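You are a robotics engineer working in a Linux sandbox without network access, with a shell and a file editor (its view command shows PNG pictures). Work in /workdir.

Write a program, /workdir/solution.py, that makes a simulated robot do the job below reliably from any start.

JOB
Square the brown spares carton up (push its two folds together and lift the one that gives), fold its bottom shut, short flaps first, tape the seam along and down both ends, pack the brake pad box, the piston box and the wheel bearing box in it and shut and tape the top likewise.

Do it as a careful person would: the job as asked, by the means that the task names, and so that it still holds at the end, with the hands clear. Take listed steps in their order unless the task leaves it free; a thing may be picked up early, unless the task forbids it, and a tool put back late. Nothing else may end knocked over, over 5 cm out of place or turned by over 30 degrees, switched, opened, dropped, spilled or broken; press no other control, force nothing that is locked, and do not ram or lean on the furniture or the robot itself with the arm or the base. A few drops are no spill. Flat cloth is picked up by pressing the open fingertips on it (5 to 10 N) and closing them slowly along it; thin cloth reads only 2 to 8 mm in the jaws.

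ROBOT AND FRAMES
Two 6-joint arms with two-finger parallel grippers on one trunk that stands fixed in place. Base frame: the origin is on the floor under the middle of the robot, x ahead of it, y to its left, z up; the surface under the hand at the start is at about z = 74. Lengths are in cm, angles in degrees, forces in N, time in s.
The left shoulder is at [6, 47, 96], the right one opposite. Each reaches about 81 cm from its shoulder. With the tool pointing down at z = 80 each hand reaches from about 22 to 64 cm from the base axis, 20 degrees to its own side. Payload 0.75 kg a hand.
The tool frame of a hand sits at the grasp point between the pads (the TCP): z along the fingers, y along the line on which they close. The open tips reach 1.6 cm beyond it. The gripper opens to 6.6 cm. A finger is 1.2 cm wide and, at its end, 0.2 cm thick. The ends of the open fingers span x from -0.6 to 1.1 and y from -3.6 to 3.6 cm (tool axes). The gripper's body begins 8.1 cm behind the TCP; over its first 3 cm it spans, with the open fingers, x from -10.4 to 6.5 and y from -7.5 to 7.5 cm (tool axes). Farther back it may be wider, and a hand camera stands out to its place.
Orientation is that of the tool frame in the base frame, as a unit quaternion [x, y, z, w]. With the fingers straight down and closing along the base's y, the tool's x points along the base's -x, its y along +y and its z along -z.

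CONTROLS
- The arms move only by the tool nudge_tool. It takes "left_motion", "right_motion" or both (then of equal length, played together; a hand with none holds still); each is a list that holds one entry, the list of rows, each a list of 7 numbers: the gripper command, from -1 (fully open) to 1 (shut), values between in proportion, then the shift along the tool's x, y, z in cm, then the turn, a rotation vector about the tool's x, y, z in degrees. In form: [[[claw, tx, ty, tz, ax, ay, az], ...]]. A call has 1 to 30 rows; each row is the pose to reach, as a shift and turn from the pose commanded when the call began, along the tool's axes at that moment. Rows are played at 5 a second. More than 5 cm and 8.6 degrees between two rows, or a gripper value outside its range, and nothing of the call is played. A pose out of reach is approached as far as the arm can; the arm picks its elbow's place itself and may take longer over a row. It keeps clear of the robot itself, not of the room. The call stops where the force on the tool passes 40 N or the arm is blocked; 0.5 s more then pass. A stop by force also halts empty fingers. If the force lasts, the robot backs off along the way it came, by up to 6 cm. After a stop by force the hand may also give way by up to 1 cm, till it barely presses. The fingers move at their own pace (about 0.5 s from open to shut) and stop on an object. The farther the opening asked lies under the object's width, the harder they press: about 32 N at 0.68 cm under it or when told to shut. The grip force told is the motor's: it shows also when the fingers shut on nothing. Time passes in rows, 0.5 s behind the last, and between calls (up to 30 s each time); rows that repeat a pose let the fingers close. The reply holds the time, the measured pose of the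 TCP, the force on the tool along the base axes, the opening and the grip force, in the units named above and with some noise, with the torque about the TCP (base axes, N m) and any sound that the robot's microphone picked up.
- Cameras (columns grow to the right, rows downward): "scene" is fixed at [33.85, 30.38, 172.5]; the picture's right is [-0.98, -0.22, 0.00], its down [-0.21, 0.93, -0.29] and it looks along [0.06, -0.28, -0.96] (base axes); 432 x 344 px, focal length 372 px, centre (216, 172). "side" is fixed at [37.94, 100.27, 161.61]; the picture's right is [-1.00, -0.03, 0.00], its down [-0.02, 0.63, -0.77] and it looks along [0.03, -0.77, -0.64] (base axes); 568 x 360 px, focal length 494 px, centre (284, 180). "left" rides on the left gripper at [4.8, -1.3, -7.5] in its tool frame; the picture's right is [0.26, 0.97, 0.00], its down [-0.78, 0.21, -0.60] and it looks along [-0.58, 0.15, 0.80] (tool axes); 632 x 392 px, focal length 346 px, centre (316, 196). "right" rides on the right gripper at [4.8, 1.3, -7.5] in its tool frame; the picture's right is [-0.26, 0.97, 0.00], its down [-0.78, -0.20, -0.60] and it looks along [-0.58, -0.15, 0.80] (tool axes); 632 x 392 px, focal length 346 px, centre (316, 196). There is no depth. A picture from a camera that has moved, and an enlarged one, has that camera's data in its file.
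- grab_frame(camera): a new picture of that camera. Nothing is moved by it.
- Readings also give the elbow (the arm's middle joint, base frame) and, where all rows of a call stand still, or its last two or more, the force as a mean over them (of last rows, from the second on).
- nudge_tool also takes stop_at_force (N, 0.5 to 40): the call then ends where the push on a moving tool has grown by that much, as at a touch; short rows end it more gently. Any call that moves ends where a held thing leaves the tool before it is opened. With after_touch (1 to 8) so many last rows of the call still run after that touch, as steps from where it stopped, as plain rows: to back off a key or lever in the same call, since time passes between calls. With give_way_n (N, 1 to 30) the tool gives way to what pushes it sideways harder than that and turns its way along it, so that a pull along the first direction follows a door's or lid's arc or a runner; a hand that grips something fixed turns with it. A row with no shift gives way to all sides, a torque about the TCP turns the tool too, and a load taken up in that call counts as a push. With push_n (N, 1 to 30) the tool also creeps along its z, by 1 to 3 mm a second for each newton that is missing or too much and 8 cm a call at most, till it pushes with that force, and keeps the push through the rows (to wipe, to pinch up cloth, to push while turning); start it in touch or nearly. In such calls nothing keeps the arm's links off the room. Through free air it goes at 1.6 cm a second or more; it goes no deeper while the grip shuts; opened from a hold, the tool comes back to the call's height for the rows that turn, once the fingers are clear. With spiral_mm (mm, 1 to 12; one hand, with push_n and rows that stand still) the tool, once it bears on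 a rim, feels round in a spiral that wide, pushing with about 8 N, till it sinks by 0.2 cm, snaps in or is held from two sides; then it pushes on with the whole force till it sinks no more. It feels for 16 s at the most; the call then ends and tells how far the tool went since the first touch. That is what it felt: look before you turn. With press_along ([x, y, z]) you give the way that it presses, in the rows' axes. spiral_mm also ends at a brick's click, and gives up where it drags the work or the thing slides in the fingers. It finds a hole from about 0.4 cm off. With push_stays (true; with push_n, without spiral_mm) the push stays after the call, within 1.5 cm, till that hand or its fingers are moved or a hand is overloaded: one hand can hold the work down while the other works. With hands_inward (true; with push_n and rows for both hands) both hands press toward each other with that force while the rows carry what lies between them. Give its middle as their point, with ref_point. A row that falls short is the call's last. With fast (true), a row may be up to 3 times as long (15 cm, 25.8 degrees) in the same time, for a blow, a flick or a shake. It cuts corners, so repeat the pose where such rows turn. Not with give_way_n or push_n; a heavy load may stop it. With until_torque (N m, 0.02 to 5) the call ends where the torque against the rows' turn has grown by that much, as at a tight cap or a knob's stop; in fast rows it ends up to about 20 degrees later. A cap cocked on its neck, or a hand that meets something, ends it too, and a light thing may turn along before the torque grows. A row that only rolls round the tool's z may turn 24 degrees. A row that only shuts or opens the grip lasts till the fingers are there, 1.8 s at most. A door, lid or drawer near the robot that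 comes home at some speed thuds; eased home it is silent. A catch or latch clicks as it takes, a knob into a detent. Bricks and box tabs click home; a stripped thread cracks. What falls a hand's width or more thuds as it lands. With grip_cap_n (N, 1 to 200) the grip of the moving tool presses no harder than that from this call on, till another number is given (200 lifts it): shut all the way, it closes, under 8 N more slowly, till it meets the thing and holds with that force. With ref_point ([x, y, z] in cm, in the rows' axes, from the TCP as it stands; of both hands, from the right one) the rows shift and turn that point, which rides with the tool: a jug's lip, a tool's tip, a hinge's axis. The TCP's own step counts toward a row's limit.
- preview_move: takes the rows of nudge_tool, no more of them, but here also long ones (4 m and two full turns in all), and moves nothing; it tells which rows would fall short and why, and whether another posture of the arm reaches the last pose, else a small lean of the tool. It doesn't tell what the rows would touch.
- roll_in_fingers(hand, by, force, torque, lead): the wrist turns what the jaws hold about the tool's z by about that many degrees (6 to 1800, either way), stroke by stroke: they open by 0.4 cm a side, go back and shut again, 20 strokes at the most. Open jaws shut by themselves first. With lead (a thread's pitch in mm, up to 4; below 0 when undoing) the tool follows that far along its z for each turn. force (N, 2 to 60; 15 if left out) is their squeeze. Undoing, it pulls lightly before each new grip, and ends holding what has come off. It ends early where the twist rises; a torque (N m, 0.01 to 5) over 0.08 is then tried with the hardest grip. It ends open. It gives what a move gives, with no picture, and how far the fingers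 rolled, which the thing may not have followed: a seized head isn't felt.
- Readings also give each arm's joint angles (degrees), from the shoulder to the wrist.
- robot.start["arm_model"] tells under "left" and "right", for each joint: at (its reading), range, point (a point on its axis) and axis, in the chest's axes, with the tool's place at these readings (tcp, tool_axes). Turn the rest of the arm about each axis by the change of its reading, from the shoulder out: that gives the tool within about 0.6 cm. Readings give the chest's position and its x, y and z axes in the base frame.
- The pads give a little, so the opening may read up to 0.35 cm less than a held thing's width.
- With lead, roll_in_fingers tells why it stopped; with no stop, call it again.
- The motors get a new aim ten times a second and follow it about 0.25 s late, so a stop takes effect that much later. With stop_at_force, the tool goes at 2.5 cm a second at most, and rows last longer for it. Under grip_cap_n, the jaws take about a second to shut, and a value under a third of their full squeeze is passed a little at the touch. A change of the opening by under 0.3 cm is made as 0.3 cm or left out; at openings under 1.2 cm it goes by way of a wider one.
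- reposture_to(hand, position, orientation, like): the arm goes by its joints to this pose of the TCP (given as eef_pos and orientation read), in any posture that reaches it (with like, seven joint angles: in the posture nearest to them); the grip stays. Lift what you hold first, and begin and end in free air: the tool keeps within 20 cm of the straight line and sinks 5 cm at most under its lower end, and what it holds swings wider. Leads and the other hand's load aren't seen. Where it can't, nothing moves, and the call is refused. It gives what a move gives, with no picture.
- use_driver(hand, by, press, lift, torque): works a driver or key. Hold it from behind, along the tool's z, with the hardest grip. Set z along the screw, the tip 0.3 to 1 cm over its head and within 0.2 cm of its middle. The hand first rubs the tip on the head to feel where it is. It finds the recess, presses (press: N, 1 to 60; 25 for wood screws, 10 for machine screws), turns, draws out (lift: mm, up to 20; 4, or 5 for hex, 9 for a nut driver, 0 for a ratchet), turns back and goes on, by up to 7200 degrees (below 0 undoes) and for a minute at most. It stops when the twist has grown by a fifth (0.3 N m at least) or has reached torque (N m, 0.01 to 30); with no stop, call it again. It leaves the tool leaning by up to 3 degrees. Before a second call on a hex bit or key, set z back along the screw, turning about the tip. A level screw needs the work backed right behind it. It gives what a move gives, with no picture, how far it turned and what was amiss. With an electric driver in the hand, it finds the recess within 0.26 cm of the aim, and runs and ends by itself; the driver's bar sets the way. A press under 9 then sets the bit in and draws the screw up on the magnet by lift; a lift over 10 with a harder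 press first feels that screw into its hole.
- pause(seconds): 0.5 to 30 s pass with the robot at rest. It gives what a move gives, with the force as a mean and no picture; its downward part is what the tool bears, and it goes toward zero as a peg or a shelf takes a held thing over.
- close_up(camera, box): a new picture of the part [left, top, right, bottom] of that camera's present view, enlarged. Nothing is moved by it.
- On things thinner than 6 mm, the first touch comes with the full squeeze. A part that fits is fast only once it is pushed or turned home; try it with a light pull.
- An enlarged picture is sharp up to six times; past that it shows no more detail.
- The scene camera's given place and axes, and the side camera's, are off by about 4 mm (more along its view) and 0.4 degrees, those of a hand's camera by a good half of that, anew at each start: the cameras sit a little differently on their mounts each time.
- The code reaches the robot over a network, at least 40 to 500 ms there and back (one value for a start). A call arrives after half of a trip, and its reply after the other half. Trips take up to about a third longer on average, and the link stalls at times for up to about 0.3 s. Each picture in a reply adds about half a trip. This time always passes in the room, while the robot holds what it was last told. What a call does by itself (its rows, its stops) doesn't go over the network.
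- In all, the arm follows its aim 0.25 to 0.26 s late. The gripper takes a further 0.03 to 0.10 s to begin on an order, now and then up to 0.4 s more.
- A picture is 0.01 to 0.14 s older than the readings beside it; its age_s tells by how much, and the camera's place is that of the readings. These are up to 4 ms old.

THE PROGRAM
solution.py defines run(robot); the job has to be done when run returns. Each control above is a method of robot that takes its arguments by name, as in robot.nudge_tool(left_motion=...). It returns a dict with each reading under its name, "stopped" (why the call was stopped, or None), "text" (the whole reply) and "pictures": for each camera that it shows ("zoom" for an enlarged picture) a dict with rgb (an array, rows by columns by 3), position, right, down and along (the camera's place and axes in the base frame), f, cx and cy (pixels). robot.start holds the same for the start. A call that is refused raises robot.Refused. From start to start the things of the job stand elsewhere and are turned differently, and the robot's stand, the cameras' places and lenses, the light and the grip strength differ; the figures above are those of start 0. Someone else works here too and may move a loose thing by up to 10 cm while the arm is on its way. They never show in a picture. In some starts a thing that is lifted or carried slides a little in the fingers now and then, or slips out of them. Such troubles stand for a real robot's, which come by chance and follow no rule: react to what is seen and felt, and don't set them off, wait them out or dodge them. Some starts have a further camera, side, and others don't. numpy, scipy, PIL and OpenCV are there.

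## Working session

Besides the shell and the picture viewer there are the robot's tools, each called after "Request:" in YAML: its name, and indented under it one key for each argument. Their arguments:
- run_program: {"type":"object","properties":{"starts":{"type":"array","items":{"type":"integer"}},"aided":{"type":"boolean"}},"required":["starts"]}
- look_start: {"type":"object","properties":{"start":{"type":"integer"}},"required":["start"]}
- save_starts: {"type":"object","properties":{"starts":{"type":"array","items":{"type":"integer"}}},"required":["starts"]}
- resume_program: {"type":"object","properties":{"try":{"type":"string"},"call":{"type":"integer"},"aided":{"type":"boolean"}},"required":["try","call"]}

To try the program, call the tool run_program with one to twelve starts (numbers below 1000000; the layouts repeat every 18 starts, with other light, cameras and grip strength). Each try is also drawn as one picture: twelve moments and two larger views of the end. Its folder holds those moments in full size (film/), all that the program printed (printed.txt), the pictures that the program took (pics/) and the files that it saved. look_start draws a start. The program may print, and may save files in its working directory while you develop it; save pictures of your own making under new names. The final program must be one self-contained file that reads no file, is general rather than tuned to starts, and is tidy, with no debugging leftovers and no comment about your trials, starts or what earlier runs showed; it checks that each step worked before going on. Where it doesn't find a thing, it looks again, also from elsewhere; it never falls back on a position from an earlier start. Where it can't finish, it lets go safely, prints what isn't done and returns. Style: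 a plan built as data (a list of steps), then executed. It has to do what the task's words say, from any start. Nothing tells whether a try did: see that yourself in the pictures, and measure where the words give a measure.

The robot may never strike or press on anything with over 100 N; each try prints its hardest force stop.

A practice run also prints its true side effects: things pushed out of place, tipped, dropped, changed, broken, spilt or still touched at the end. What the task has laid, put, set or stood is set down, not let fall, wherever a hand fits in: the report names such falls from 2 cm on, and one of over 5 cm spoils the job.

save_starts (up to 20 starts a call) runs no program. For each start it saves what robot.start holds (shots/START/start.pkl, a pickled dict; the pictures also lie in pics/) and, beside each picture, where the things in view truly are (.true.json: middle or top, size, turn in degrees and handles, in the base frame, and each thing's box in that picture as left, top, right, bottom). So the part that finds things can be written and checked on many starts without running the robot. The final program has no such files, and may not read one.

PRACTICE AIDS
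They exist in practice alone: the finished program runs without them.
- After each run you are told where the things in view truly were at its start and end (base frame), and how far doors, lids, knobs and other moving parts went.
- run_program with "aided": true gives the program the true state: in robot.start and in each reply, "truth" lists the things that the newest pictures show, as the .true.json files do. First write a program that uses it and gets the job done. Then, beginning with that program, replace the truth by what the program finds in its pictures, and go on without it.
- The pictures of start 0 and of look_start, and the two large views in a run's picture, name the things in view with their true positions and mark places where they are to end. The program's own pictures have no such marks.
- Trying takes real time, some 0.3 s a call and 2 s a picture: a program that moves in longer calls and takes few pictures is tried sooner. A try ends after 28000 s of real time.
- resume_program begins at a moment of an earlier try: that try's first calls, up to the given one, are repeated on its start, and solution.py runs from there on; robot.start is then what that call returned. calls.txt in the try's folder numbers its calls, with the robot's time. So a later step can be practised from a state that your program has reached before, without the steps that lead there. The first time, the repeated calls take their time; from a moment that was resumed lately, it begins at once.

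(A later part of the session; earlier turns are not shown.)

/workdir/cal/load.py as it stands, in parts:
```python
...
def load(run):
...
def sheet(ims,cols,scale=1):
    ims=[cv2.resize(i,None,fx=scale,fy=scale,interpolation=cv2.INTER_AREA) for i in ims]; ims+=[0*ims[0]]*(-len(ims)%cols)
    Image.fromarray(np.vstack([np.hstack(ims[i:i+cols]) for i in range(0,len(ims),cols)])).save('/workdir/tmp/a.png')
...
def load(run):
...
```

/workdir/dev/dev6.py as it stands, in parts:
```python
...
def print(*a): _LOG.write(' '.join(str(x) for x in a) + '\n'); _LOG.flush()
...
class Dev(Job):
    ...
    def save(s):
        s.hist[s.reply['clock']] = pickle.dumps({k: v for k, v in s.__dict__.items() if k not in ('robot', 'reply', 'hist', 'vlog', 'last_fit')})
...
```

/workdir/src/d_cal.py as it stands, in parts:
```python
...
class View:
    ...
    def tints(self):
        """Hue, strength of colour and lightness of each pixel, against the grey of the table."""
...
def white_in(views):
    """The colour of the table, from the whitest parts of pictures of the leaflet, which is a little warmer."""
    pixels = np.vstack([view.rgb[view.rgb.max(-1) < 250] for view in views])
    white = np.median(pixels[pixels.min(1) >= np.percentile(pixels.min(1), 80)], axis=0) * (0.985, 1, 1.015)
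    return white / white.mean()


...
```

View /workdir/runs/137_start112/film.png

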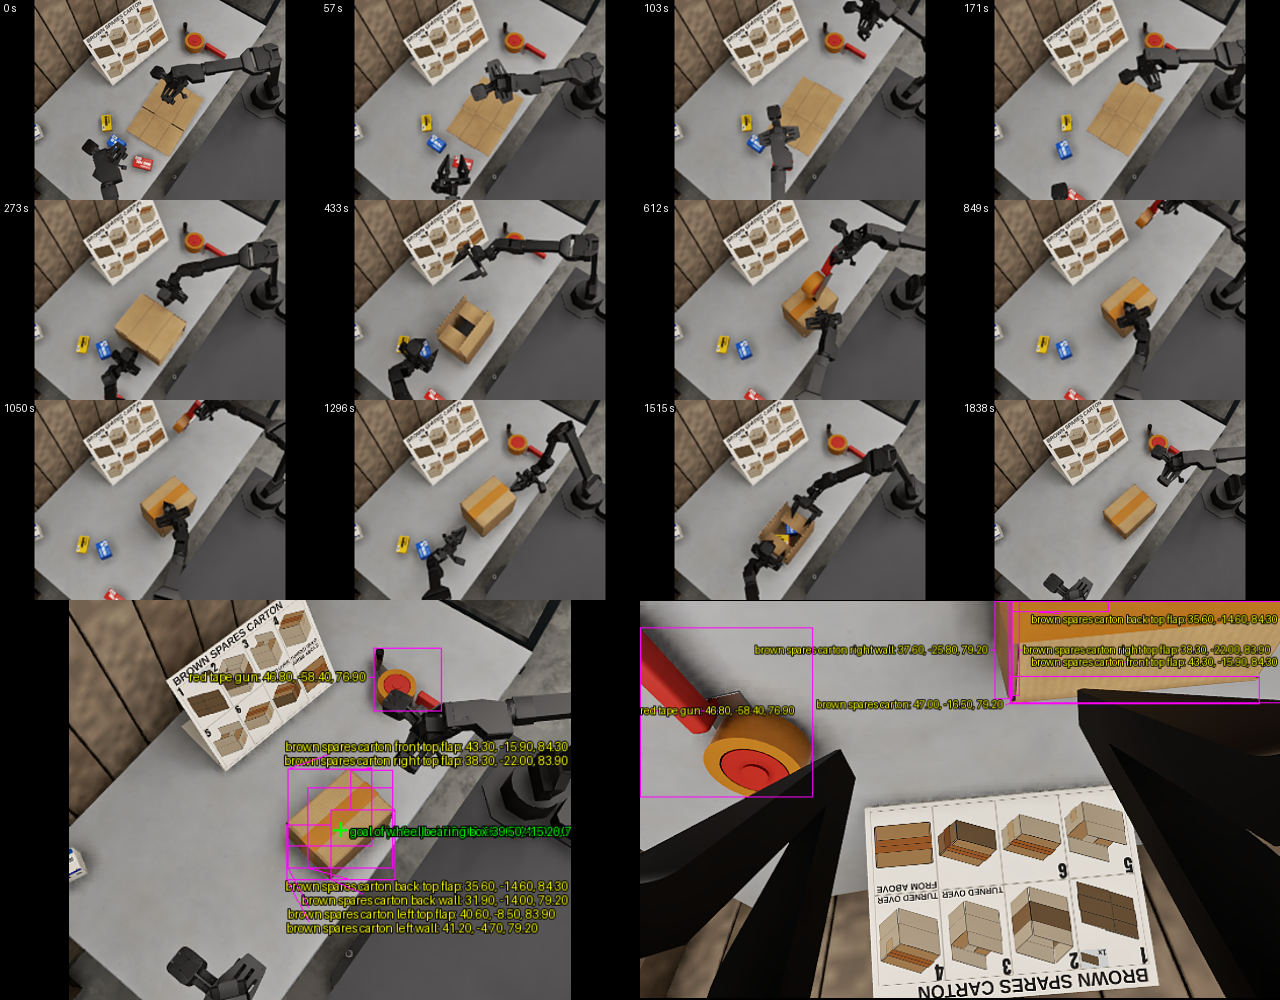

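```bash
cd /workdir && ls runs/137_start112/pics | grep png | tr '\n' ' ' | cut -c1-3000; echo; grep grab_frame runs/137_start112/calls.txt | awk '{printf "%s:%s ", $1,$2}' | cut -c1-3000; cat dev/sheet.py
```

```text
000_left.png 000_right.png 000_scene.png 000_side.png 006_left.png 009_left.png 013_left.png 016_right.png 020_right.png 024_right.png 028_left.png 033_left.png 038_left.png 042_left.png 047_right.png 051_right.png 055_right.png 059_right.png 064_right.png 069_left.png 072_left.png 076_left.png 079_right.png 083_left.png 090_left.png 098_left.png 103_left.png 109_left.png 116_left.png 118_left.png 127_left.png 134_left.png 141_right.png 142_left.png 149_left.png 153_right.png 160_left.png 161_right.png 178_left.png 182_right.png 188_left.png 189_right.png 197_left.png 200_right.png 206_left.png 207_right.png 215_left.png 218_right.png 224_left.png 225_right.png 233_left.png 236_right.png 243_left.png 244_right.png 252_left.png 256_right.png 264_left.png 265_right.png 273_left.png 278_right.png 282_left.png 283_right.png 291_right.png 294_right.png 298_right.png 302_right.png 304_right.png 308_right.png 332_right.png 340_left.png 343_right.png 346_left.png 350_right.png 355_left.png 358_right.png 361_left.png 364_right.png 367_right.png 374_left.png 375_right.png 382_right.png 385_right.png 389_right.png 393_right.png 396_right.png 398_right.png 401_right.png 428_right.png 436_left.png 439_right.png 442_left.png 445_right.png 450_left.png 454_right.png 457_left.png 460_right.png 463_right.png 468_left.png 469_right.png 476_right.png 479_right.png 485_right.png 489_right.png 491_right.png 493_right.png 496_right.png 520_right.png 529_left.png 532_right.png 535_left.png 538_right.png 543_left.png 546_right.png 549_left.png 553_right.png 556_right.png 559_left.png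 560_right.png 567_right.png 570_right.png 574_right.png 578_right.png 580_right.png 582_right.png 586_right.png 609_right.png 617_left.png 620_right.png 623_left.png 626_right.png 635_left.png 636_right.png 645_left.png 649_right.png 652_left.png 655_right.png 658_left.png 660_left.png 669_left.png 675_left.png 678_right.png 681_left.png 684_right.png 687_left.png 690_left.png 699_left.png 705_left.png 708_right.png 711_left.png 715_right.png 718_left.png 722_left.png 730_left.png 736_left.png 739_right.png 745_left.png 746_right.png 754_left.png 757_right.png 761_left.png 762_right.png 769_left.png 772_right.png 777_left.png 778_right.png 787_left.png 791_right.png 794_right.png 799_left.png 800_right.png 807_left.png 810_right.png 816_left.png 817_right.png 825_right.png 828_right.png 830_right.png 834_right.png 836_right.png 839_right.png 861_right.png 869_left.png 872_right.png 875_left.png 878_right.png 

5:5.9 8:9.3 11:14.3 14:17.6 17:21.6 20:26.6 23:33.5 27:44.5 31:53.3 34:58.0 38:68.7 41:74.8 44:80.3 47:86.3 51:96.3 55:105.9 58:108.4 61:111.9 64:115.7 67:122.6 73:133.7 79:144.0 83:152.2 88:161.8 94:172.4 96:176.5 104:189.8 110:200.3 116:211.5 117:211.7 123:225.4 126:228.5 132:241.3 133:241.5 148:282.3 151:288.3 156:305.6 157:305.8 164:326.1 167:331.7 172:347.5 173:347.7 180:366.7 183:373.8 188:386.9 189:387.1 196:410.6 199:418.1 205:435.8 206:436.0 213:462.0 217:471.8 224:490.7 225:490.9 233:508.9 237:519.5 241:530.5 242:530.7 249:544.0 252:550.1 256:555.8 260:564.8 262:567.9 265:578.0 287:650.4 295:670.4 298:674.5 301:678.6 304:684.5 309:693.1 312:699.0 315:703.0 318:708.9 321:713.0 327:724.0 328:724.2 335:737.4 338:743.3 342:749.0 346:758.2 348:761.5 350:763.9 353:774.1 378:850.2 386:870.5 389:874.5 392:878.4 395:884.3 400:892.9 403:898.8 406:902.7 409:908.6 412:912.8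 417:922.6 418:922.9 425:936.0 428:942.0 433:948.5 437:957.5 439:960.5 441:963.0 444:973.1 467:1048.0 475:1068.6 478:1072.6 481:1076.5 484:1082.4 489:1091.1 492:1097.0 495:1100.9 498:1106.8 501:1110.9 504:1119.2 505:1119.4 512:1132.7 515:1138.5 519:1144.2 523:1153.3 525:1156.3 527:1159.0 530:1169.2 552:1242.9 560:1263.4 563:1267.3 566:1271.4 569:1277.3 577:1298.9 578:1299.1 587:1327.2 591:1338.0 594:1340.3 597:1342.2 600:1346.5 602:1351.3 610:1370.5 616:1385.6 619:1389.8 622:1392.0 625:1394.0 628:1397.1 631:1402.1 640:1418.2 646:1430.8 649:1435.0 652:1437.2 655:1439.1 658:1442.5 662:1447.4 670:1469.0 676:1483.9 679:1488.0 685:1504.2 686:1504.5 693:1523.7 696:1529.9 700:1541.8 701:1542.0 708:1565.5 711:1573.1 716:1589.6 717:1589.8 725:1616.8 729:1625.9 732:1630.7 737:1646.7 738:1646.9 745:1662.3 748:1670.1 754:1683.4 755:1683.6 762:1697.0 765:1701.7 767:1705.7 771:1714.5 773:1717.6 776:1727.5 797:1798.6 805:1817.7 808:1822.0 811:1825.7 814:1830.4 
import sys,glob
from PIL import Image, ImageDraw
def sheet(fs,cols,out,scale=1.0):
    ims=[Image.open(f).convert('RGB') for f in fs]
    w=int(max(i.size[0] for i in ims)*scale); h=int(max(i.size[1] for i in ims)*scale)
    S=Image.new('RGB',(w*cols,h*((len(ims)+cols-1)//cols)))
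    for i,(f,im) in enumerate(zip(fs,ims)):
        im=im.resize((int(im.size[0]*scale),int(im.size[1]*scale)),Image.LANCZOS)
        ImageDraw.Draw(im).text((3,3),f.split('/')[-1][:-4],fill=(0,255,0))
        S.paste(im,((i%cols)*w,(i//cols)*h))
    S.save(out)
if __name__=='__main__':
    cols=int(sys.argv[1]); scale=float(sys.argv[2]); sheet(sys.argv[3:],cols,'/workdir/tmp/a.png',scale)
```

```bash
cd /workdir/runs/137_start112/pics && python3 /workdir/dev/sheet.py 4 0.55 340_left.png 343_right.png 346_left.png 350_right.png 436_left.png 439_right.png 442_left.png 445_right.png 529_left.png 532_right.png 535_left.png 538_right.png 617_left.png 620_right.png 623_left.png 626_right.png
```

```text
(no output)
```

View /workdir/tmp/a.png

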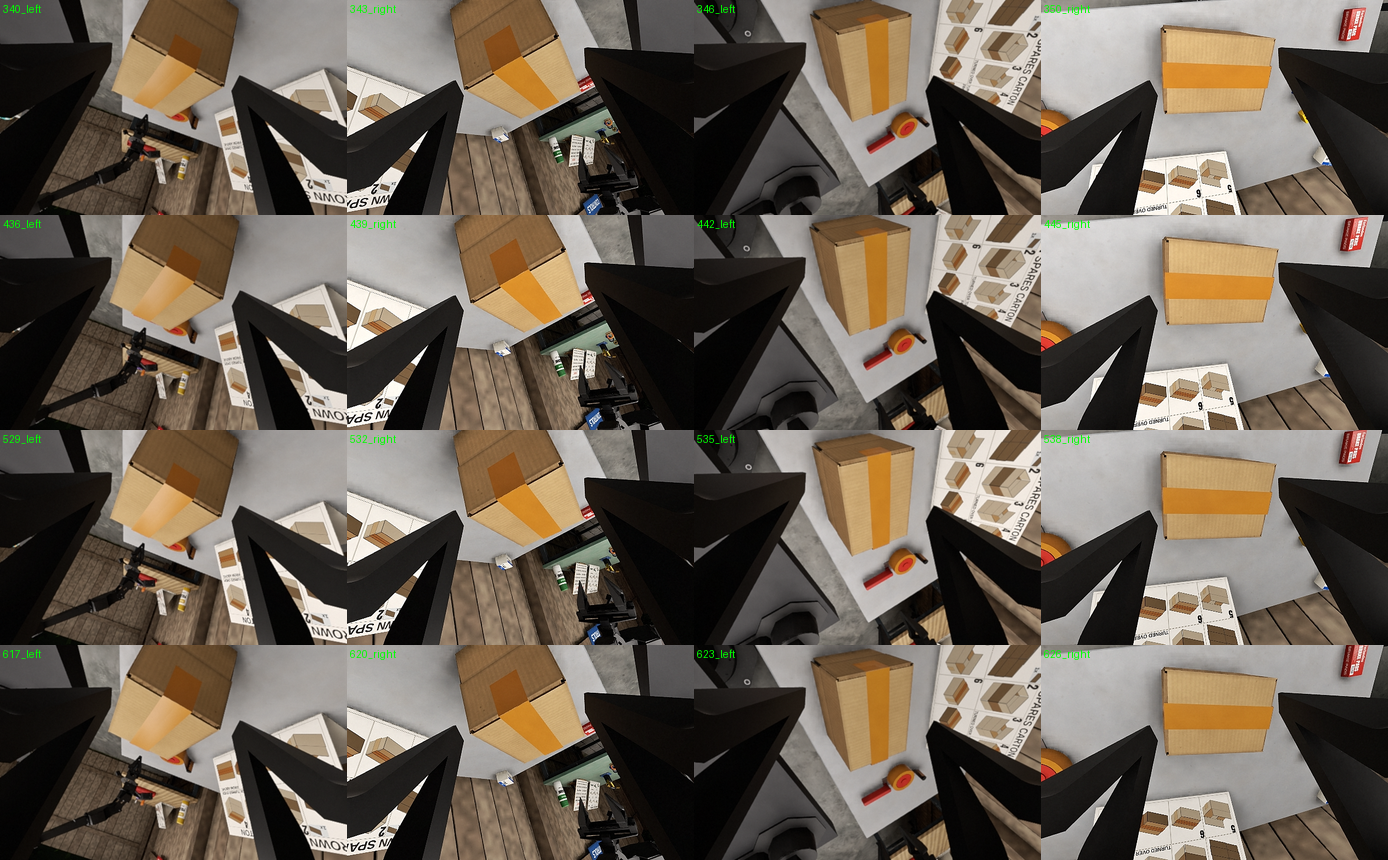

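```bash
cd /workdir && cat src/f_look.py src/e_fit.py; sed -n 1,60p src/d_cal.py
```

```text
# --------------------------------------------------------------------------- looking
LEVEL = 74.0                                # the table top
FINGER_HULLS = vec([(x, y, z) for z, xs, ys in ((1.8, (-0.1, 1.2), (-0.1, 0.4)), (-4.6, (-2.9, 2.6), (0.3, 2.3)))
                    for x in xs for y in ys],
                   [(x, y, z) for z in (-4.4, -6.6) for x in (-2.9, 2.55) for y in (-0.2, 3)])
# Camera places, for the left hand, and turns about the line of sight from which the arms are calibrated.
SIGHTINGS = ([(26, 14, 112, 0), (36, 26, 104, 35), (36, 12, 122, -30)],
             [(20, 12, 97, 100), (42, 14, 110, -110), (24, 32, 120, 150), (28, 20, 104, -150)],
             [(30, 10, 104, -70), (22, 24, 108, 70), (40, 22, 118, 130), (28, 12, 120, -140)])


def board_through(points, dice):
    """The block round the leaning board on which most of the points lie."""
    points, best = points[(points[:, 2] > LEVEL + 2) & (np.linalg.norm(points - (60, 0, LEVEL), axis=1) < 70)], []
    for a, b, c in points[dice.integers(len(points), size=(400, 3))]:
        normal = cross(b - a, c - a)
        if 0.2 < abs(normal[2]) / (np.linalg.norm(normal) + 1e-9) < 0.8:
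            best = max(best, points[np.abs((points - a) @ unit(normal)) < 0.5], key=len)
    if len(best) < 40:
        raise Trouble('the leaflet was not seen')
    best = best[np.linalg.norm(best - np.median(best, axis=0), axis=1) < 25]
    axes = frame(np.linalg.svd(best - best.mean(0), full_matrices=False)[2][2], y=Z)
    low, high = (best @ axes).min(0), (best @ axes).max(0)
    return Block(axes @ (low + high) / 2, axes, (high - low) / 2 * (1, 1, 0) + (3, 3, 0.4))


class Looker(Mover):
    """Takes pictures with the hand cameras, and calibrates the arms by them."""

    def __init__(self, robot):
        super().__init__(robot)
        self.lens = {hand: View(arm, robot.start['pictures'][hand]).on_hand for hand, arm in self.arms.items()}
        self.blocks['unknown'] = [Block(vec(50, 0, 77), np.eye(3), vec(32, 90, 6))]
        self.blocks['leaflet'] = [Block(vec(78, 0, 88), turn(Y, 25), vec(16, 90, 20))]

    def snap(self, hand):
        """A picture, with masks for what the robot hides and for what lies behind the work."""
        view = View(self.arms[hand], self.robot.grab_frame(camera=hand)['pictures'][hand])
        p, R = view.tool
        fingers = FINGER_HULLS + self.width(hand) / 2 * Y
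        other = self.arms[OTHER[hand]]
        balls = [(middle, radius) for middle, radius in zip(*balls_of(other, other.joints, other.claw))
                 if (middle - view.place) @ view.axes[:, 2] > radius]
        view.hidden = cover(view, [p + hull * (1, side, 1) @ R.T for hull in fingers for side in (1, -1)]
                            + [middle + CORNERS * (radius, radius, 0) @ view.axes.T for middle, radius in balls])
        rows, columns = np.indices(view.hidden.shape)
        ground = view.on_level(np.c_[columns.ravel(), rows.ravel()], LEVEL).reshape(*rows.shape, 3)
        view.backdrop = cover(view, hulls_of(self.blocks['leaflet'])) | (np.abs(ground[..., :2] - (45, 0)) > (35, 85)).any(-1)
        return view

    def viewpoint(self, hand, place, target, spin=0):
        """The camera at that place, with the target in the part of the picture that the fingers leave free."""
        sight = unit(target - place)
        down = turn(sight, spin) @ (unit((target - self.arms[hand].shoulder) * (1, 1, 0)) + Z)
        at, axes = self.lens[hand]
        return Way(place, frame(sight, y=down) @ (axes @ turn(X, 12)).T, OPEN, at=at)

    def views_from(self, hand, viewpoints):
        """A picture from the first of the viewpoints that the hand, if idle, can get to, as a list of one or none."""
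        for way in [] if self.arms[hand].hold or self.arms[hand].force.any() else viewpoints:
            with suppress(NoRoom):
                goal = self.posture_for(hand, [way], room=10)
                if self.gauge(hand, claw=OPEN)(goal) > 2.5:
                    self.travel(hand, goal, OPEN)
                    self.glide(hand, goal)
                    return [self.snap(hand)]
        return []

    def views_over(self, hand, target, height=42, back=13, swing=0):
        """A picture from above the target, from the side of the hand's shoulder."""
        toward = about_z(swing) @ unit((self.arms[hand].shoulder - target) * (1, 1, 0))
        return self.views_from(hand, (self.viewpoint(hand, target + (back + more) * toward + (height - less) * Z, target, spin)
                                      for more, less in ((0, 0), (6, 2), (12, 4), (20, 6), (-6, 0), (28, 8))
                                      for spin in (0, 50, -50, 180)))

    def calibrate(self):
        """Finds the errors of both arms' readings from many pictures of the leaflet, and where that stands."""
        for hand, arm in self.arms.items():
            for lift in (4, 8, 2):
                with suppress(self.robot.Refused):
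                    self.swing(hand, arm.aim - vec(0, lift, 0, 0, 0, 0))
                    break
        target, views = vec(70, -10, 86), []
        for sightings in SIGHTINGS:
            for hand, side in SIDES.items():
                for x, y, z, spin in sightings:
                    views += self.views_from(hand, (self.viewpoint(hand, vec(x - out, (y + out) * side, z), target, spin + more)
                                                    for out in (0, 4, 8) for more in (0, 25, -25)))
            bundle = Bundle(views)
            commanded = [arm.aim - arm.offset for arm in self.arms.values()]
            miss = bundle.adjust(list(self.arms.values()))
            for arm, q in zip(self.arms.values(), commanded):
                arm.aim = q + arm.offset
            target = np.median(bundle.points, axis=0)
            useful = [view.arm.name for view, count in zip(views, np.bincount(bundle.view)) if count > 60]
            if miss < 0.15 and min(map(useful.count, HANDS)) >= 6:
                self.blocks['leaflet'] = [board_through(bundle.points, self.dice)]
                for arm in self.arms.values():
                    arm.white = white_in(view for view in views if view.arm is arm)
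                return
        raise Trouble('the arms could not be calibrated')

# --------------------------------------------------------------------------- fitting shapes to pictures
# Hue, its tolerance, and the least strength of colour with which a pixel counts.
COLOURS = {'card': (3, 11, 0.07), 'tape': (1, 10, 0.2), 'red': (-26, 13, 0.06), 'yellow': (21, 8, 0.1), 'blue': (186, 22, 0.07)}
PLAY = cv2.getStructuringElement(cv2.MORPH_ELLIPSE, (35, 35))   # how far an outline may be off, in pixels


def cover(view, hulls):
    """The pixels that the convex hulls cover."""
    mask = np.zeros(view.rgb.shape[:2], np.uint8)
    for hull in hulls:
        points = np.clip(view.pixels(hull), -2000, 2000)
        cv2.fillConvexPoly(mask, cv2.convexHull(np.int32(np.round(16 * points))), 1, shift=4)
    return mask


def likeness(view, colours):
    """For each pixel from 1, has one of the colours, over 0, cannot tell, to -1, has not."""
    hue, strength, light = view.tints
    score = np.full(hue.shape, -1, np.float32)
    for colour in colours:
        middle, spread, least = COLOURS[colour]
        fits = np.abs(wrap(hue - middle)) < spread + 0.3 / (strength + 0.01)
        level = np.maximum(least, 0.45 * cv2.dilate(np.float32(strength * fits * (light > 0.2)), np.ones((5, 5))))
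        score = np.maximum(score, np.where(fits, np.clip((strength / level - 1) * 2.5, -1, 1), -1))
    return np.float32(score * np.clip((light - 0.1) / 0.1, 0, 1))


def redness(view):
    """Scores for the red of the gun's handle in the hand's shadow. The darkest pixels tell nothing."""
    red, green, blue = np.moveaxis(view.colours(1), -1, 0)
    total = red + green + blue
    score = np.clip(12 * ((red - green - np.maximum(green - blue, 0)) / (total + 45) - 0.2), -1, 1)
    return np.where(score > 0, score, score * np.clip(total / 50 - 0.5, 0, 1))


def filled(score):
    """The scores with each patch of colour filled out to its convex outline, over print and labels."""
    joined = cv2.morphologyEx(np.uint8(score > 0.5), cv2.MORPH_OPEN, np.ones((2, 2)))
    for outline in cv2.findContours(cv2.dilate(joined, np.ones((3, 3))), cv2.RETR_EXTERNAL, cv2.CHAIN_APPROX_SIMPLE)[0]:
        inside = cv2.fillConvexPoly(np.zeros_like(joined), cv2.convexHull(outline), 1)
        score[cv2.erode(inside, np.ones((5, 5))) > 0] = 1
    return score


def patches(score):
    """The middles of the largest patches of a colour."""
    _, _, stats, middles = cv2.connectedComponentsWithStats(np.uint8(score > 0.5))
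    return [middles[k] for k in 1 + np.argsort(-stats[1:, cv2.CC_STAT_AREA])[:3] if stats[k, cv2.CC_STAT_AREA] > 200]


def merit(scores, masks):
    return sum(cv2.sumElems(cv2.copyTo(score, mask))[0] for score, mask in zip(scores, masks))


class Fit:
    """The values with which the masks of a shape, one for each picture of scores, cover its colour best."""

    def __init__(self, scores, masks, guess, steps, doubt=lambda *values: 0):
        self.scores, self.masks, self.values, self.doubt = scores, masks, vec(*guess), doubt
        for size in (4, 1, 0.3):
            simplex = self.values + size * np.vstack([np.zeros(len(steps)), np.diag(steps)])
            self.values = minimize(lambda values: -self.merit(values), self.values, method='Nelder-Mead',
                                   options={'initial_simplex': simplex, 'xatol': 0.1 * size, 'fatol': 1e9, 'maxfev': 250}).x
        self.best = self.merit(self.values)

    def merit(self, values):
        return merit(self.scores, self.masks(*values)) - self.doubt(*values)

    @cached_property
    def misfit(self):
        """The share of the pixels near the outline that speak against it."""
        wrong = told = 1.0
        for score, mask in zip(self.scores, self.masks(*self.values)):
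            inside = cv2.morphologyEx(mask, cv2.MORPH_CLOSE, np.ones((5, 5)))
            near, far = (cv2.morphologyEx(inside, cv2.MORPH_GRADIENT, np.ones((n, n))) > 0 for n in (5, 17))
            agreed = (score * (2.0 * inside - 1))[far & ~near]
            wrong, told = wrong - agreed[agreed < 0].sum(), told + np.abs(agreed).sum()
        return wrong / told

    def firmness(self, changes):
        """The least number of pixels that speak against changing any one value by that much."""
        return min(self.best - self.merit(self.values + way * change) for change in np.diag(changes) for way in (-1, 1))

# --------------------------------------------------------------------------- pictures and calibration
DOUBT = np.tile(vec(*[2.0] * 6, *[0.25] * 3, *[0.2] * 3, *[0.15] * 3), 2)   # of joint offsets, camera mount and shoulder


class View:
    """A picture of a hand camera. Where it was taken from follows the arm's calibration."""

    def __init__(self, arm, picture):
        p, R = arm.pose_of(arm.read)
        self.arm, self.read, self.rgb = arm, arm.read, picture['rgb']
        self.on_hand = (R.T @ (picture['position'] + arm.shift - p),
                        R.T @ np.column_stack([picture['right'], picture['down'], picture['along']]))
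        self.focal, self.centre = picture['f'], vec(picture['cx'], picture['cy']) - 0.5
        self.locate()

    def locate(self):
        self.tool = p, R = self.arm.pose_of(self.read + self.arm.offset)
        self.place = p + R @ (self.on_hand[0] + self.arm.mount[3:])
        self.axes = R @ turn_by(self.arm.mount[:3]) @ self.on_hand[1]

    def pixels(self, points):
        seen = (points - self.place) @ self.axes
        return self.centre + self.focal * seen[..., :2] / np.maximum(seen[..., 2:], 1)

    def sights(self, pixels):
        """Unit directions of pixels, in the camera's axes."""
        rays = np.c_[(pixels - self.centre) / self.focal, np.ones(len(pixels))]
        return rays / np.linalg.norm(rays, axis=1, keepdims=True)

    def on_level(self, pixels, z):
        rays = self.sights(pixels) @ self.axes.T
        return self.place + rays * (z - self.place[2]) / np.minimum(rays[:, 2:], -1e-3)

    def colours(self, blur):
        """The picture without the camera's colour cast."""
        return cv2.GaussianBlur(np.float32(self.rgb / self.arm.white), (0, 0), blur)

    @cached_property
    def tints(self):
        """Hue, strength of colour and lightness of each pixel, against the grey of the table."""
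        def parts(rgb):
            red, green, blue = np.moveaxis(rgb, -1, 0)
            total = red + green + blue + 1e-3
            warm, lime = (red - blue) / total, (2 * green - red - blue) / total / 3 ** 0.5
            return np.degrees(np.arctan2(lime, warm)), np.hypot(warm, lime), rgb.max(-1)

        rgb = self.colours(0.7)
        grey = rgb[(parts(rgb)[1] < 0.04) & (rgb.min(-1) > 105)]
        return parts(rgb / (np.median(grey, axis=0) if len(grey) > 3000 else np.float32(170)))

    @cached_property
    def features(self):
        grey = cv2.cvtColor(self.rgb, cv2.COLOR_RGB2GRAY)
        dark = cv2.morphologyEx((grey < 60).astype(np.uint8), cv2.MORPH_OPEN, np.ones((9, 9)))
        sift = cv2.SIFT_create(1500, contrastThreshold=0.02, enable_precise_upscale=True)
        spots, marks = sift.detectAndCompute(grey, 1 - cv2.dilate(dark, np.ones((15, 15))))
        if marks is None:
            return np.zeros((0, 2)), np.zeros((0, 128), np.float32)
        return np.array([spot.pt for spot in spots]), np.sqrt(marks / marks.sum(1, keepdims=True))
```

```bash
cd /workdir && cat dev/dev6.py; cat cal/load.py; cat dev/mk.sh
```

```text
# ---------------------------------------------------------------- dev helpers
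import pickle, os, sys, time, traceback
from PIL import Image
np.set_printoptions(precision=2, suppress=True, linewidth=160)
_LOG = open('log.txt', 'w'); _VIEWS = open('views2.pkl', 'wb'); _print = print
def print(*a): _LOG.write(' '.join(str(x) for x in a) + '\n'); _LOG.flush()
def fm(v, n=1): return '(' + ' '.join(f'{x:.{n}f}' for x in np.ravel(v)).replace('-0 ', '0 ') + ')'
FROM = None; MARKS = True; UNTIL = 99; KEEP = True
class Dev(Job):
    def __init__(s, robot):
        s.truth = {}; s.hist = {}; s.mem = {}; s.nview = 0; s.tag = ''; s.vlog = []; s.stepno = 0
        if FROM: robot.start['pictures'] = pickle.load(open('/workdir/shots/0/start.pkl', 'rb'))['pictures']
        super().__init__(robot)
        if FROM:
            t = robot.start['clock']; import glob; hist = min((pickle.load(open(f, 'rb')) for f in glob.glob(f'/workdir/runs/{FROM}*/state.pkl')), key=lambda h: min([abs(x - t) + sum(np.abs(a.read - s.arms[n].read).sum() for n, a in pickle.loads(h[x])['arms'].items()) for x in h if abs(x - t) < 3] + [1e9]))
            k = min(hist, key=lambda x: abs(x - t)); tr = s.truth; fresh = s.things; s.__dict__.update(pickle.loads(hist[k])); s.truth.update(tr)
            for n, th in s.things.items():
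                th.__class__ = type(fresh[n]); th.colours = fresh[n].colours
                if n == CARTON and isinstance(th.form.wall, str): th.form = Form(th.form.stance, 90, *{'open': (0, 0, 0), 'front in': (85, 28, 0), 'folded': (85, 28, 28), 'pressed': (85, 51, 51), 'shut': (85, 90, 90)}[th.form.wall])
            s.hist = {a: v for a, v in hist.items() if a <= k}; print('resumed', t, k); s.take(robot.start)
    def note(s, r):
        for t in r.get('truth', []) or []: s.truth[t['name'].replace('brown spares carton', 'C').replace('red tape', 'tape')] = dict(t, seen=getattr(s,'reply',r)['clock'])
        ex = [f'{k}={r[k]}' for k in r if 'cx and cy' not in k and not k.startswith(('stops so', 'left_', 'right_', 'chest', 'left joints', 'right joints')) and k not in ('stopped', 'text', 'clock', 'truth', 'pictures', 'arm_model', 'taken')]
        if r.get('stopped'): ex = [e[:90] for e in ex] + [h[0] + fm(r[h + '_contact_force'], 0) + fm(r[h + '_moment']) + fm(r[h + '_joint angles'], 0) + fm(r[h + '_eef_pos']) for h in HANDS]
        if ex: print('   >>', r.get('clock'), ex)
    def take(s, r):
        s.note(r); return super().take(r)
    def save(s):
        s.hist[s.reply['clock']] = pickle.dumps({k: v for k, v in s.__dict__.items() if k not in ('robot', 'reply', 'hist', 'vlog', 'last_fit')})
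    def dump(s):
        pickle.dump(s.hist, open('state.pkl', 'wb'))
        if KEEP: pickle.dump(dict(bare=s.bare), _VIEWS); _VIEWS.flush()
    def snap(s, hand):
        robot = s.robot
        class Tap:
            def grab_frame(_, **k): r = robot.grab_frame(**k); s.note(r); return r
        s.robot = Tap()
        try: v = super().snap(hand)
        finally: s.robot = robot
        f = sys._getframe(1); names = []
        while f and len(names) < 6: names.append(f.f_code.co_name); f = f.f_back
        s.tag = next((n for n in names if n in ('calibrate', 'survey', 'locate', 'confirm', 'see_hold', 'end_views')), '')
        s.nview += 1
        if KEEP and s.tag != 'calibrate': pickle.dump(dict(n=s.nview, tag=s.tag, t=s.reply['clock'], view=v, truth=dict(s.truth), blocks=dict(s.blocks), hold=s.arms[hand].hold, things={n: (t.spot, t.form) for n, t in s.things.items()}), _VIEWS); _VIEWS.flush()
        if s.tag != 'calibrate': Image.fromarray(v.rgb).save(f'v{s.nview:03d}{s.tag[:4]}{hand[0]}.jpg', quality=85)
        return v
    def pic(s, cam, name=None, box=None):
        r = s.robot.grab_frame(camera=cam) if box is None else s.robot.close_up(camera=cam, box=[int(b) for b in box]); s.note(r)
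        p = r['pictures'][cam if box is None else 'zoom']
        if name: Image.fromarray(p['rgb']).save(name + '.png')
        return p
    def zoom(s, cam, Xp, half, name=None):
        p = s.mem.get(cam)
        if p is None: p = s.mem[cam] = {k: (v.shape if k == 'rgb' else v) for k, v in s.pic(cam).items()}
        d = np.asarray(Xp) - p['position']; z = d @ p['along']; u = p['cx'] + p['f'] * (d @ p['right']) / z; v = p['cy'] + p['f'] * (d @ p['down']) / z
        H, W = p['rgb'][:2]; r = half * p['f'] / z; rw = r * W / H
        try: return s.pic(cam, name, [max(0, u - rw), max(0, v - r), min(W, u + rw), min(H, v + r)])
        except s.robot.Refused: return s.pic(cam, name)
    def true_pose(s, name):
        T = s.truth
        if name == CARTON:
            if 'C' in T and 'C back wall' in T: return (vec(*T['C']['centre']) + T['C back wall']['centre']) / 2, T['C']['yaw']
        elif name in T: return vec(*(T[name]['handles'][0] if name == GUN else T[name]['centre'])), T[name]['yaw']
    def flaps(s):
        T = s.truth; o = 'W' + fm([T['C ' + k]['now'] for k in ('left wall', 'right wall') if 'C ' + k in T][:1], 0)
        for e in ('bottom', 'top'): o += ' ' + e[0] + fm([T.get(f'C {k} {e} flap', {'now': np.nan})['now'] for k in ('left', 'right', 'front', 'back')], 0)
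        return o if 'C' in T else ''
    def convinces(s, thing, form, fits):
        ok = super().convinces(thing, form, fits); f = fits[form]; tp = s.true_pose(thing.name)
        e = '' if tp is None else 'err' + fm([*(f.values[:2] - tp[0][:2]), wrap(f.values[2] - tp[1], 180)], 2)
        rest = sorted((g.best - f.best, k) for k, g in fits.items() if k != form)[-1:]
        print(f"  [{s.reply['clock']:.0f}] v{s.nview} {'ok ' if ok else 'NO '}{thing.name[:6]} {fm(form[1:], 0) if thing.name == CARTON else '' if form == thing.form else form} {fm(f.values)} {e} mis {f.misfit:.3f} firm {f.firmness((.6, .6, 4)):.0f}",
              *[f'next {fm(k[1:], 0)} {d:.0f} {s.flaps()}' for d, k in rest if thing.name == CARTON])
        return ok
    def dissent(s, thing, views):
        wrong, seen = super().dissent(thing, views)
        tp = s.true_pose(thing.name); e = '' if tp is None else 'err' + fm([*(thing.spot.middle - tp[0])[:2], wrap(heading(thing.spot.along) - tp[1], 180)], 2)
        print(f"  [{s.reply['clock']:.0f}] v{s.nview} confirm {thing.name[:6]} {wrong}/{seen} {e}"); return wrong, seen
    def see_hold(s, hand):
        try: return super().see_hold(hand)
        finally:
            a = s.arms[hand]; f = s.__dict__.get('last_fit'); p, R = a.pose; n = a.hold.thing.name; o = ''
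            if n in s.truth:
                t = s.truth[n]; own = vec(0, 0, 2.9) if n == GUN else vec(0, 0, a.hold.thing.form[2] / 2); tp = s.true_pose(n)[0]
                o = 'err' + fm(a.hold.points(own) - R.T @ (tp - p))
                if n == GUN: d = R.T @ (vec(*t['centre']) - tp); o += f' piv {a.hold.pivot:.1f} true {heading((-d[0], d[2])):.1f}'
            if f: print(f"  [{s.reply['clock']:.0f}] v{s.nview} hold {n[:6]} {fm(f.values)} mis {f.misfit:.3f} w {s.width(hand)} {o}")
    def locate(s, thing, more=()):
        v = super().locate(thing, more)
        if not any(a.hold or a.force.any() for a in s.arms.values()): s.save()
        return v
    def rule_out(s, views, **angles):
        c = s.carton; sc = s.scores(c, views)
        a, b = (merit(sc, [cover(v, c.spot.holds(c.shape_of(f))) for v in views]) for f in (c.form, c.form._replace(**angles)))
        print('  rule out', angles, round(a - b)); return super().rule_out(views, **angles)
    def shut_flaps(s): super().shut_flaps(); s.pic('scene'); s.state('shut', 'l')
    def tape_shows(s):
        r = super().tape_shows(); print('  tape', r, fm([min(s.last_shares[a:b] or [0]) for a, b in ((0, 11), (11, 14), (14, 17))], 2)); return r
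    def state(s, tag='', hands=''):
        o = f'  [{s.reply["clock"]:.1f}] {tag} '; tp = s.true_pose(CARTON)
        if tp: o += f"C{fm(tp[0])} y{tp[1]:.0f} " + s.flaps()
        for h in hands:
            h = {'l': 'left', 'r': 'right'}[h]; a = s.arms[h]; p, R = a.pose_of(a.aim); m = a.point(a.at)
            o += f" |{h[0]} e{fm(m - p - R @ a.at)} F{fm(s.reply.get(h + '_mean force', s.reply[h + '_contact_force']), 0)}"
        print(o.replace('-0)', '0)'))
    def mark(s, tag):
        a = s.arms['right']; r = a.point(a.at); o = ''
        if MARKS:
            s.n = getattr(s, 'n', 0) + 1; s.zoom('scene', r if a.hold else s.carton.spot.at(up=6), 16 if a.hold else 20, f'm{s.n:02d}{tag}')
            if GUN in s.truth and a.hold:
                t = s.truth[GUN]; H = vec(*t['handles'][0]); d = unit(t['centre'] - H); w = unit(cross(d, a.pose[1][:, 1])); u = turn(w, -10.25) @ d
                c, y = s.true_pose(CARTON); b = spot_at(*c[:2], -90 + wrap(y + 90, 180), c[2] + 5.25)
                o = 'roller' + fm((H + 23.75 * u - 3.55 * cross(w, u) - b.middle) @ b.axes) + ' slant %.0f' % math.degrees(math.atan2(-u @ b.along, -u[2]))
        s.state(tag + ' ' + o, 'lr')
def main(b):
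    while b.stepno < min(len(PLAN), UNTIL):
        step = PLAN[b.stepno]; b.save(); print(f"== {b.stepno} [{b.reply['clock']:.1f}] {step.words}")
        if not carry_out(b, step): print('GAVE UP'); b.recover(); break
        b.stepno += 1
    b.save(); _print('reached step', b.stepno, 'of', len(PLAN))
def run(robot):
    import types; m = types.ModuleType(__name__); m.__dict__.update(globals()); sys.modules[__name__] = m
    b = Dev(robot); t = time.time()
    try: main(b)
    except Trouble as e: print('TROUBLE', e, traceback.format_exc()[-500:])
    except Exception as e: print('CRASH', traceback.format_exc()[-1500:])
    print('real', round(time.time() - t), 'clock', b.reply['clock']); b.dump()
import pickle,time,glob,sys,types,builtins
for f in sorted(glob.glob('/workdir/src/[a-y]_*.py')): exec(compile(open(f).read(),f.split('/')[-1],'exec'))
from PIL import Image
np.set_printoptions(precision=2, suppress=True, linewidth=170)
def fm(v, n=1): return '(' + ' '.join(f'{x:.{n}f}' for x in np.ravel(v)) + ')'
G=globals()
class U(pickle.Unpickler):
    def find_class(s,m,n): return G[n] if n in G and 'run_path' in m else super().find_class(m,n)
class Fake:
    Refused=KeyError
    def __init__(s,k=0): s.start=pickle.load(open(f'/workdir/shots/{k}/start.pkl','rb'))
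W=Job(Fake())
def load(run):
    run=glob.glob(f'/workdir/runs/{run}*')[0] if '_start' not in run else '/workdir/runs/'+run
    import os
    if os.path.exists(f'{run}/views.pkl'): arms,vlog,W.bare=U(open(f'{run}/views.pkl','rb')).load()
    else:
        vlog=[]; f=open(f'{run}/views2.pkl','rb')
        while f.peek(1):
            d=U(f).load()
            if 'bare' in d: W.bare=d['bare']
            else: vlog.append(d)
    for d in vlog: d['view'].locate()
    return {d['n']:d for d in vlog}
def at(d):
    W.blocks=dict(d['blocks'])
    for n,(s,f) in d['things'].items(): 
        if n==CARTON and isinstance(f.wall,str): f=Form(f.stance, 90, *{'open': (0, 0, 0), 'shorts in':(51,0,0),'front in': (85, 28, 0), 'folded': (85, 28, 28), 'pressed': (85, 51, 51), 'shut': (85, 90, 90)}[f.wall])
        W.things[n].spot,W.things[n].form=s,f
    return d['view']
def outline(view,hulls,img=None,col=(0,255,0)):
    img=view.rgb.copy() if img is None else img; m=cover(view,hulls)
    cv2.drawContours(img,cv2.findContours(m,cv2.RETR_LIST,cv2.CHAIN_APPROX_NONE)[0],-1,col,1); return img
def grey(score): return np.uint8(127*(1+score[...,None]*np.ones(3)))
def sheet(ims,cols,scale=1):
    ims=[cv2.resize(i,None,fx=scale,fy=scale,interpolation=cv2.INTER_AREA) for i in ims]; ims+=[0*ims[0]]*(-len(ims)%cols)
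    Image.fromarray(np.vstack([np.hstack(ims[i:i+cols]) for i in range(0,len(ims),cols)])).save('/workdir/tmp/a.png')
def show(L,items,cols=4,scale=0.5):
    ims=[]
    for n,name in items:
        v=at(L[n]); t=W.things[name]; h=L[n]['hold']
        hulls=[v.tool[0]+h.points(x)@v.tool[1].T for x in t.shape] if h else t.spot.holds(t.shape) if t.spot else []
        ims+=[outline(v,hulls),outline(v,hulls,grey(W.scores(t,[v],hulls)[0]))]
    sheet(ims,cols,scale)
_load=load
def load(run):
    L=_load(run); d=glob.glob(f'/workdir/runs/{run}*')[0] if '_start' not in run else '/workdir/runs/'+run; w={}
    for e in L.values():
        v=e['view']
        if not hasattr(v.arm,'white'):
            h=v.arm.name
            if h not in w: w[h]=white_in(types.SimpleNamespace(rgb=np.array(Image.open(f).convert('RGB'))) for f in sorted(glob.glob(f'{d}/pics/*_{h}.png'))[1:8])
            v.arm.white=w[h]
        v.__dict__.pop('tints',None)
    return L
#!/bin/bash
# mk.sh [python lines...] : dev build
cd /workdir; cat src/[a-y]_*.py dev/dev6.py > solution.py; for a in "$@"; do if [ -f "$a" ]; then cat "$a"; else echo "$a"; fi >> solution.py; done; python3 -m py_compile solution.py && echo ok
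```

```bash
cd /workdir && cat > tmp/t112.py <<'EOF'
exec(open('/workdir/cal/load.py').read())
d='/workdir/runs/137_start112/pics'
class V(View):
    def __init__(s,f,h):
        s.rgb=np.array(Image.open(f).convert('RGB')); s.arm=types.SimpleNamespace(white=white_in(types.SimpleNamespace(rgb=np.array(Image.open(f).convert('RGB'))) for f in sorted(glob.glob(f'{d}/*_{h}.png'))[1:8]))
ims=[]
for n in ('340_left','343_right','346_left','350_right'):
    v=V(f'{d}/{n}.png',n.split('_')[1]); st=cv2.blur(v.tints[1],(3,3))
    print(n,v.arm.white)
    im=cv2.applyColorMap(np.uint8(np.clip(st/0.6*255,0,255)),cv2.COLORMAP_TURBO)[...,::-1]
    ims+=[v.rgb,np.ascontiguousarray(im)]
    if n=='340_left': print([round(float(st[85,x]),2) for x in range(270,400,8)]); print([round(float(st[150,x]),2) for x in range(230,400,8)])
    if n=='343_right': print([round(float(st[85,x]),2) for x in range(230,380,8)])
sheet(ims,4,0.6)
EOF
python3 tmp/t112.py
```

```text
340_left [1.01 1.   0.99]
[0.26, 0.19, 0.2, 0.24, 0.24, 0.38, 0.49, 0.48, 0.47, 0.47, 0.47, 0.39, 0.27, 0.26, 0.26, 0.26, 0.26]
[0.15, 0.15, 0.15, 0.16, 0.16, 0.17, 0.18, 0.2, 0.23, 0.25, 0.29, 0.32, 0.34, 0.19, 0.18, 0.17, 0.17, 0.17, 0.17, 0.16, 0.28, 0.22]
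343_right [1.   1.   0.99]
[0.23, 0.23, 0.23, 0.46, 0.45, 0.45, 0.45, 0.45, 0.45, 0.45, 0.42, 0.23, 0.23, 0.23, 0.19, 0.23, 0.14, 0.15, 0.16]
346_left [1.01 1.   0.99]
350_right [1.   1.   0.99]
```

View /workdir/tmp/a.png

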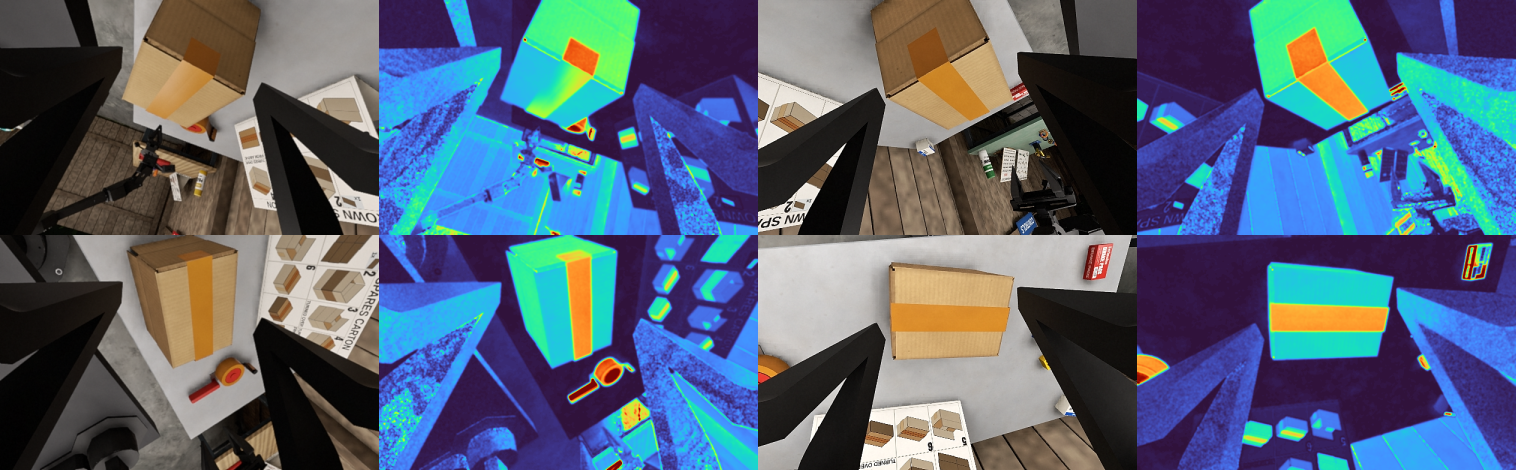

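```bash
cd /workdir && ls -d runs/12[0-1]_* runs/119_* | tr '\n' ' '; grep -h "tape \(True\|False\)" runs/120_*/log.txt | head -40; cat > tmp/leg112.py <<'EOF'
import numpy as np, cv2
from PIL import Image
d='/workdir/runs/137_start112/pics'
ims=[np.array(Image.open(f'{d}/{n}_left.png').convert('RGB'))[0:230,180:460] for n in (340,436,529,617)]
Image.fromarray(cv2.resize(np.vstack([np.hstack(ims[:2]),np.hstack(ims[2:])]),None,fx=2.5,fy=2.5,interpolation=cv2.INTER_CUBIC)).save('/workdir/tmp/a.png')
EOF
python3 tmp/leg112.py
```

```text
runs/119_start19 runs/119_start20 runs/119_start24 runs/119_start25 runs/119_start28 runs/119_start29 runs/119_start30 runs/119_start31 runs/119_start33 runs/119_start35 runs/119_start36 runs/119_start38 runs/120_start37 runs/120_start38 runs/120_start39 runs/120_start40 runs/120_start41 runs/120_start42 runs/120_start43 runs/120_start44 runs/120_start45 runs/120_start46 runs/120_start47 runs/120_start48 runs/121_start100 runs/121_start101 runs/121_start102 runs/121_start103 runs/121_start104 runs/121_start105 runs/121_start106 runs/121_start107 runs/121_start108 runs/121_start109 runs/121_start110 runs/121_start111   tape True (2.24 1.93 1.98)
  tape True (2.47 1.99 1.79)
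  tape True (2.67 1.96 2.04)
  tape True (2.81 2.08 1.97)
  tape True (2.45 1.84 1.87)
  tape True (2.42 2.04 1.92)
  tape True (2.27 2.03 1.99)
  tape True (2.35 1.97 1.99)
  tape True (2.54 1.75 2.19)
  tape True (2.69 1.84 2.15)
  tape True (2.28 2.00 1.90)
  tape True (2.29 1.92 1.97)
  tape True (2.28 2.08 1.97)
  tape True (2.35 2.27 2.03)
  tape False (2.55 0.97 1.95)
  tape False (2.49 0.98 1.95)
  tape True (2.50 1.85 1.94)
  tape True (2.59 1.90 2.11)
  tape True (2.24 1.89 2.18)
  tape True (2.30 1.83 2.12)
  tape False (2.32 1.04 2.18)
  tape False (2.31 1.07 2.18)
  tape True (2.31 1.86 2.18)
  tape True (2.36 1.89 2.16)
  tape True (2.21 1.92 1.97)
  tape True (2.30 2.12 1.82)
```

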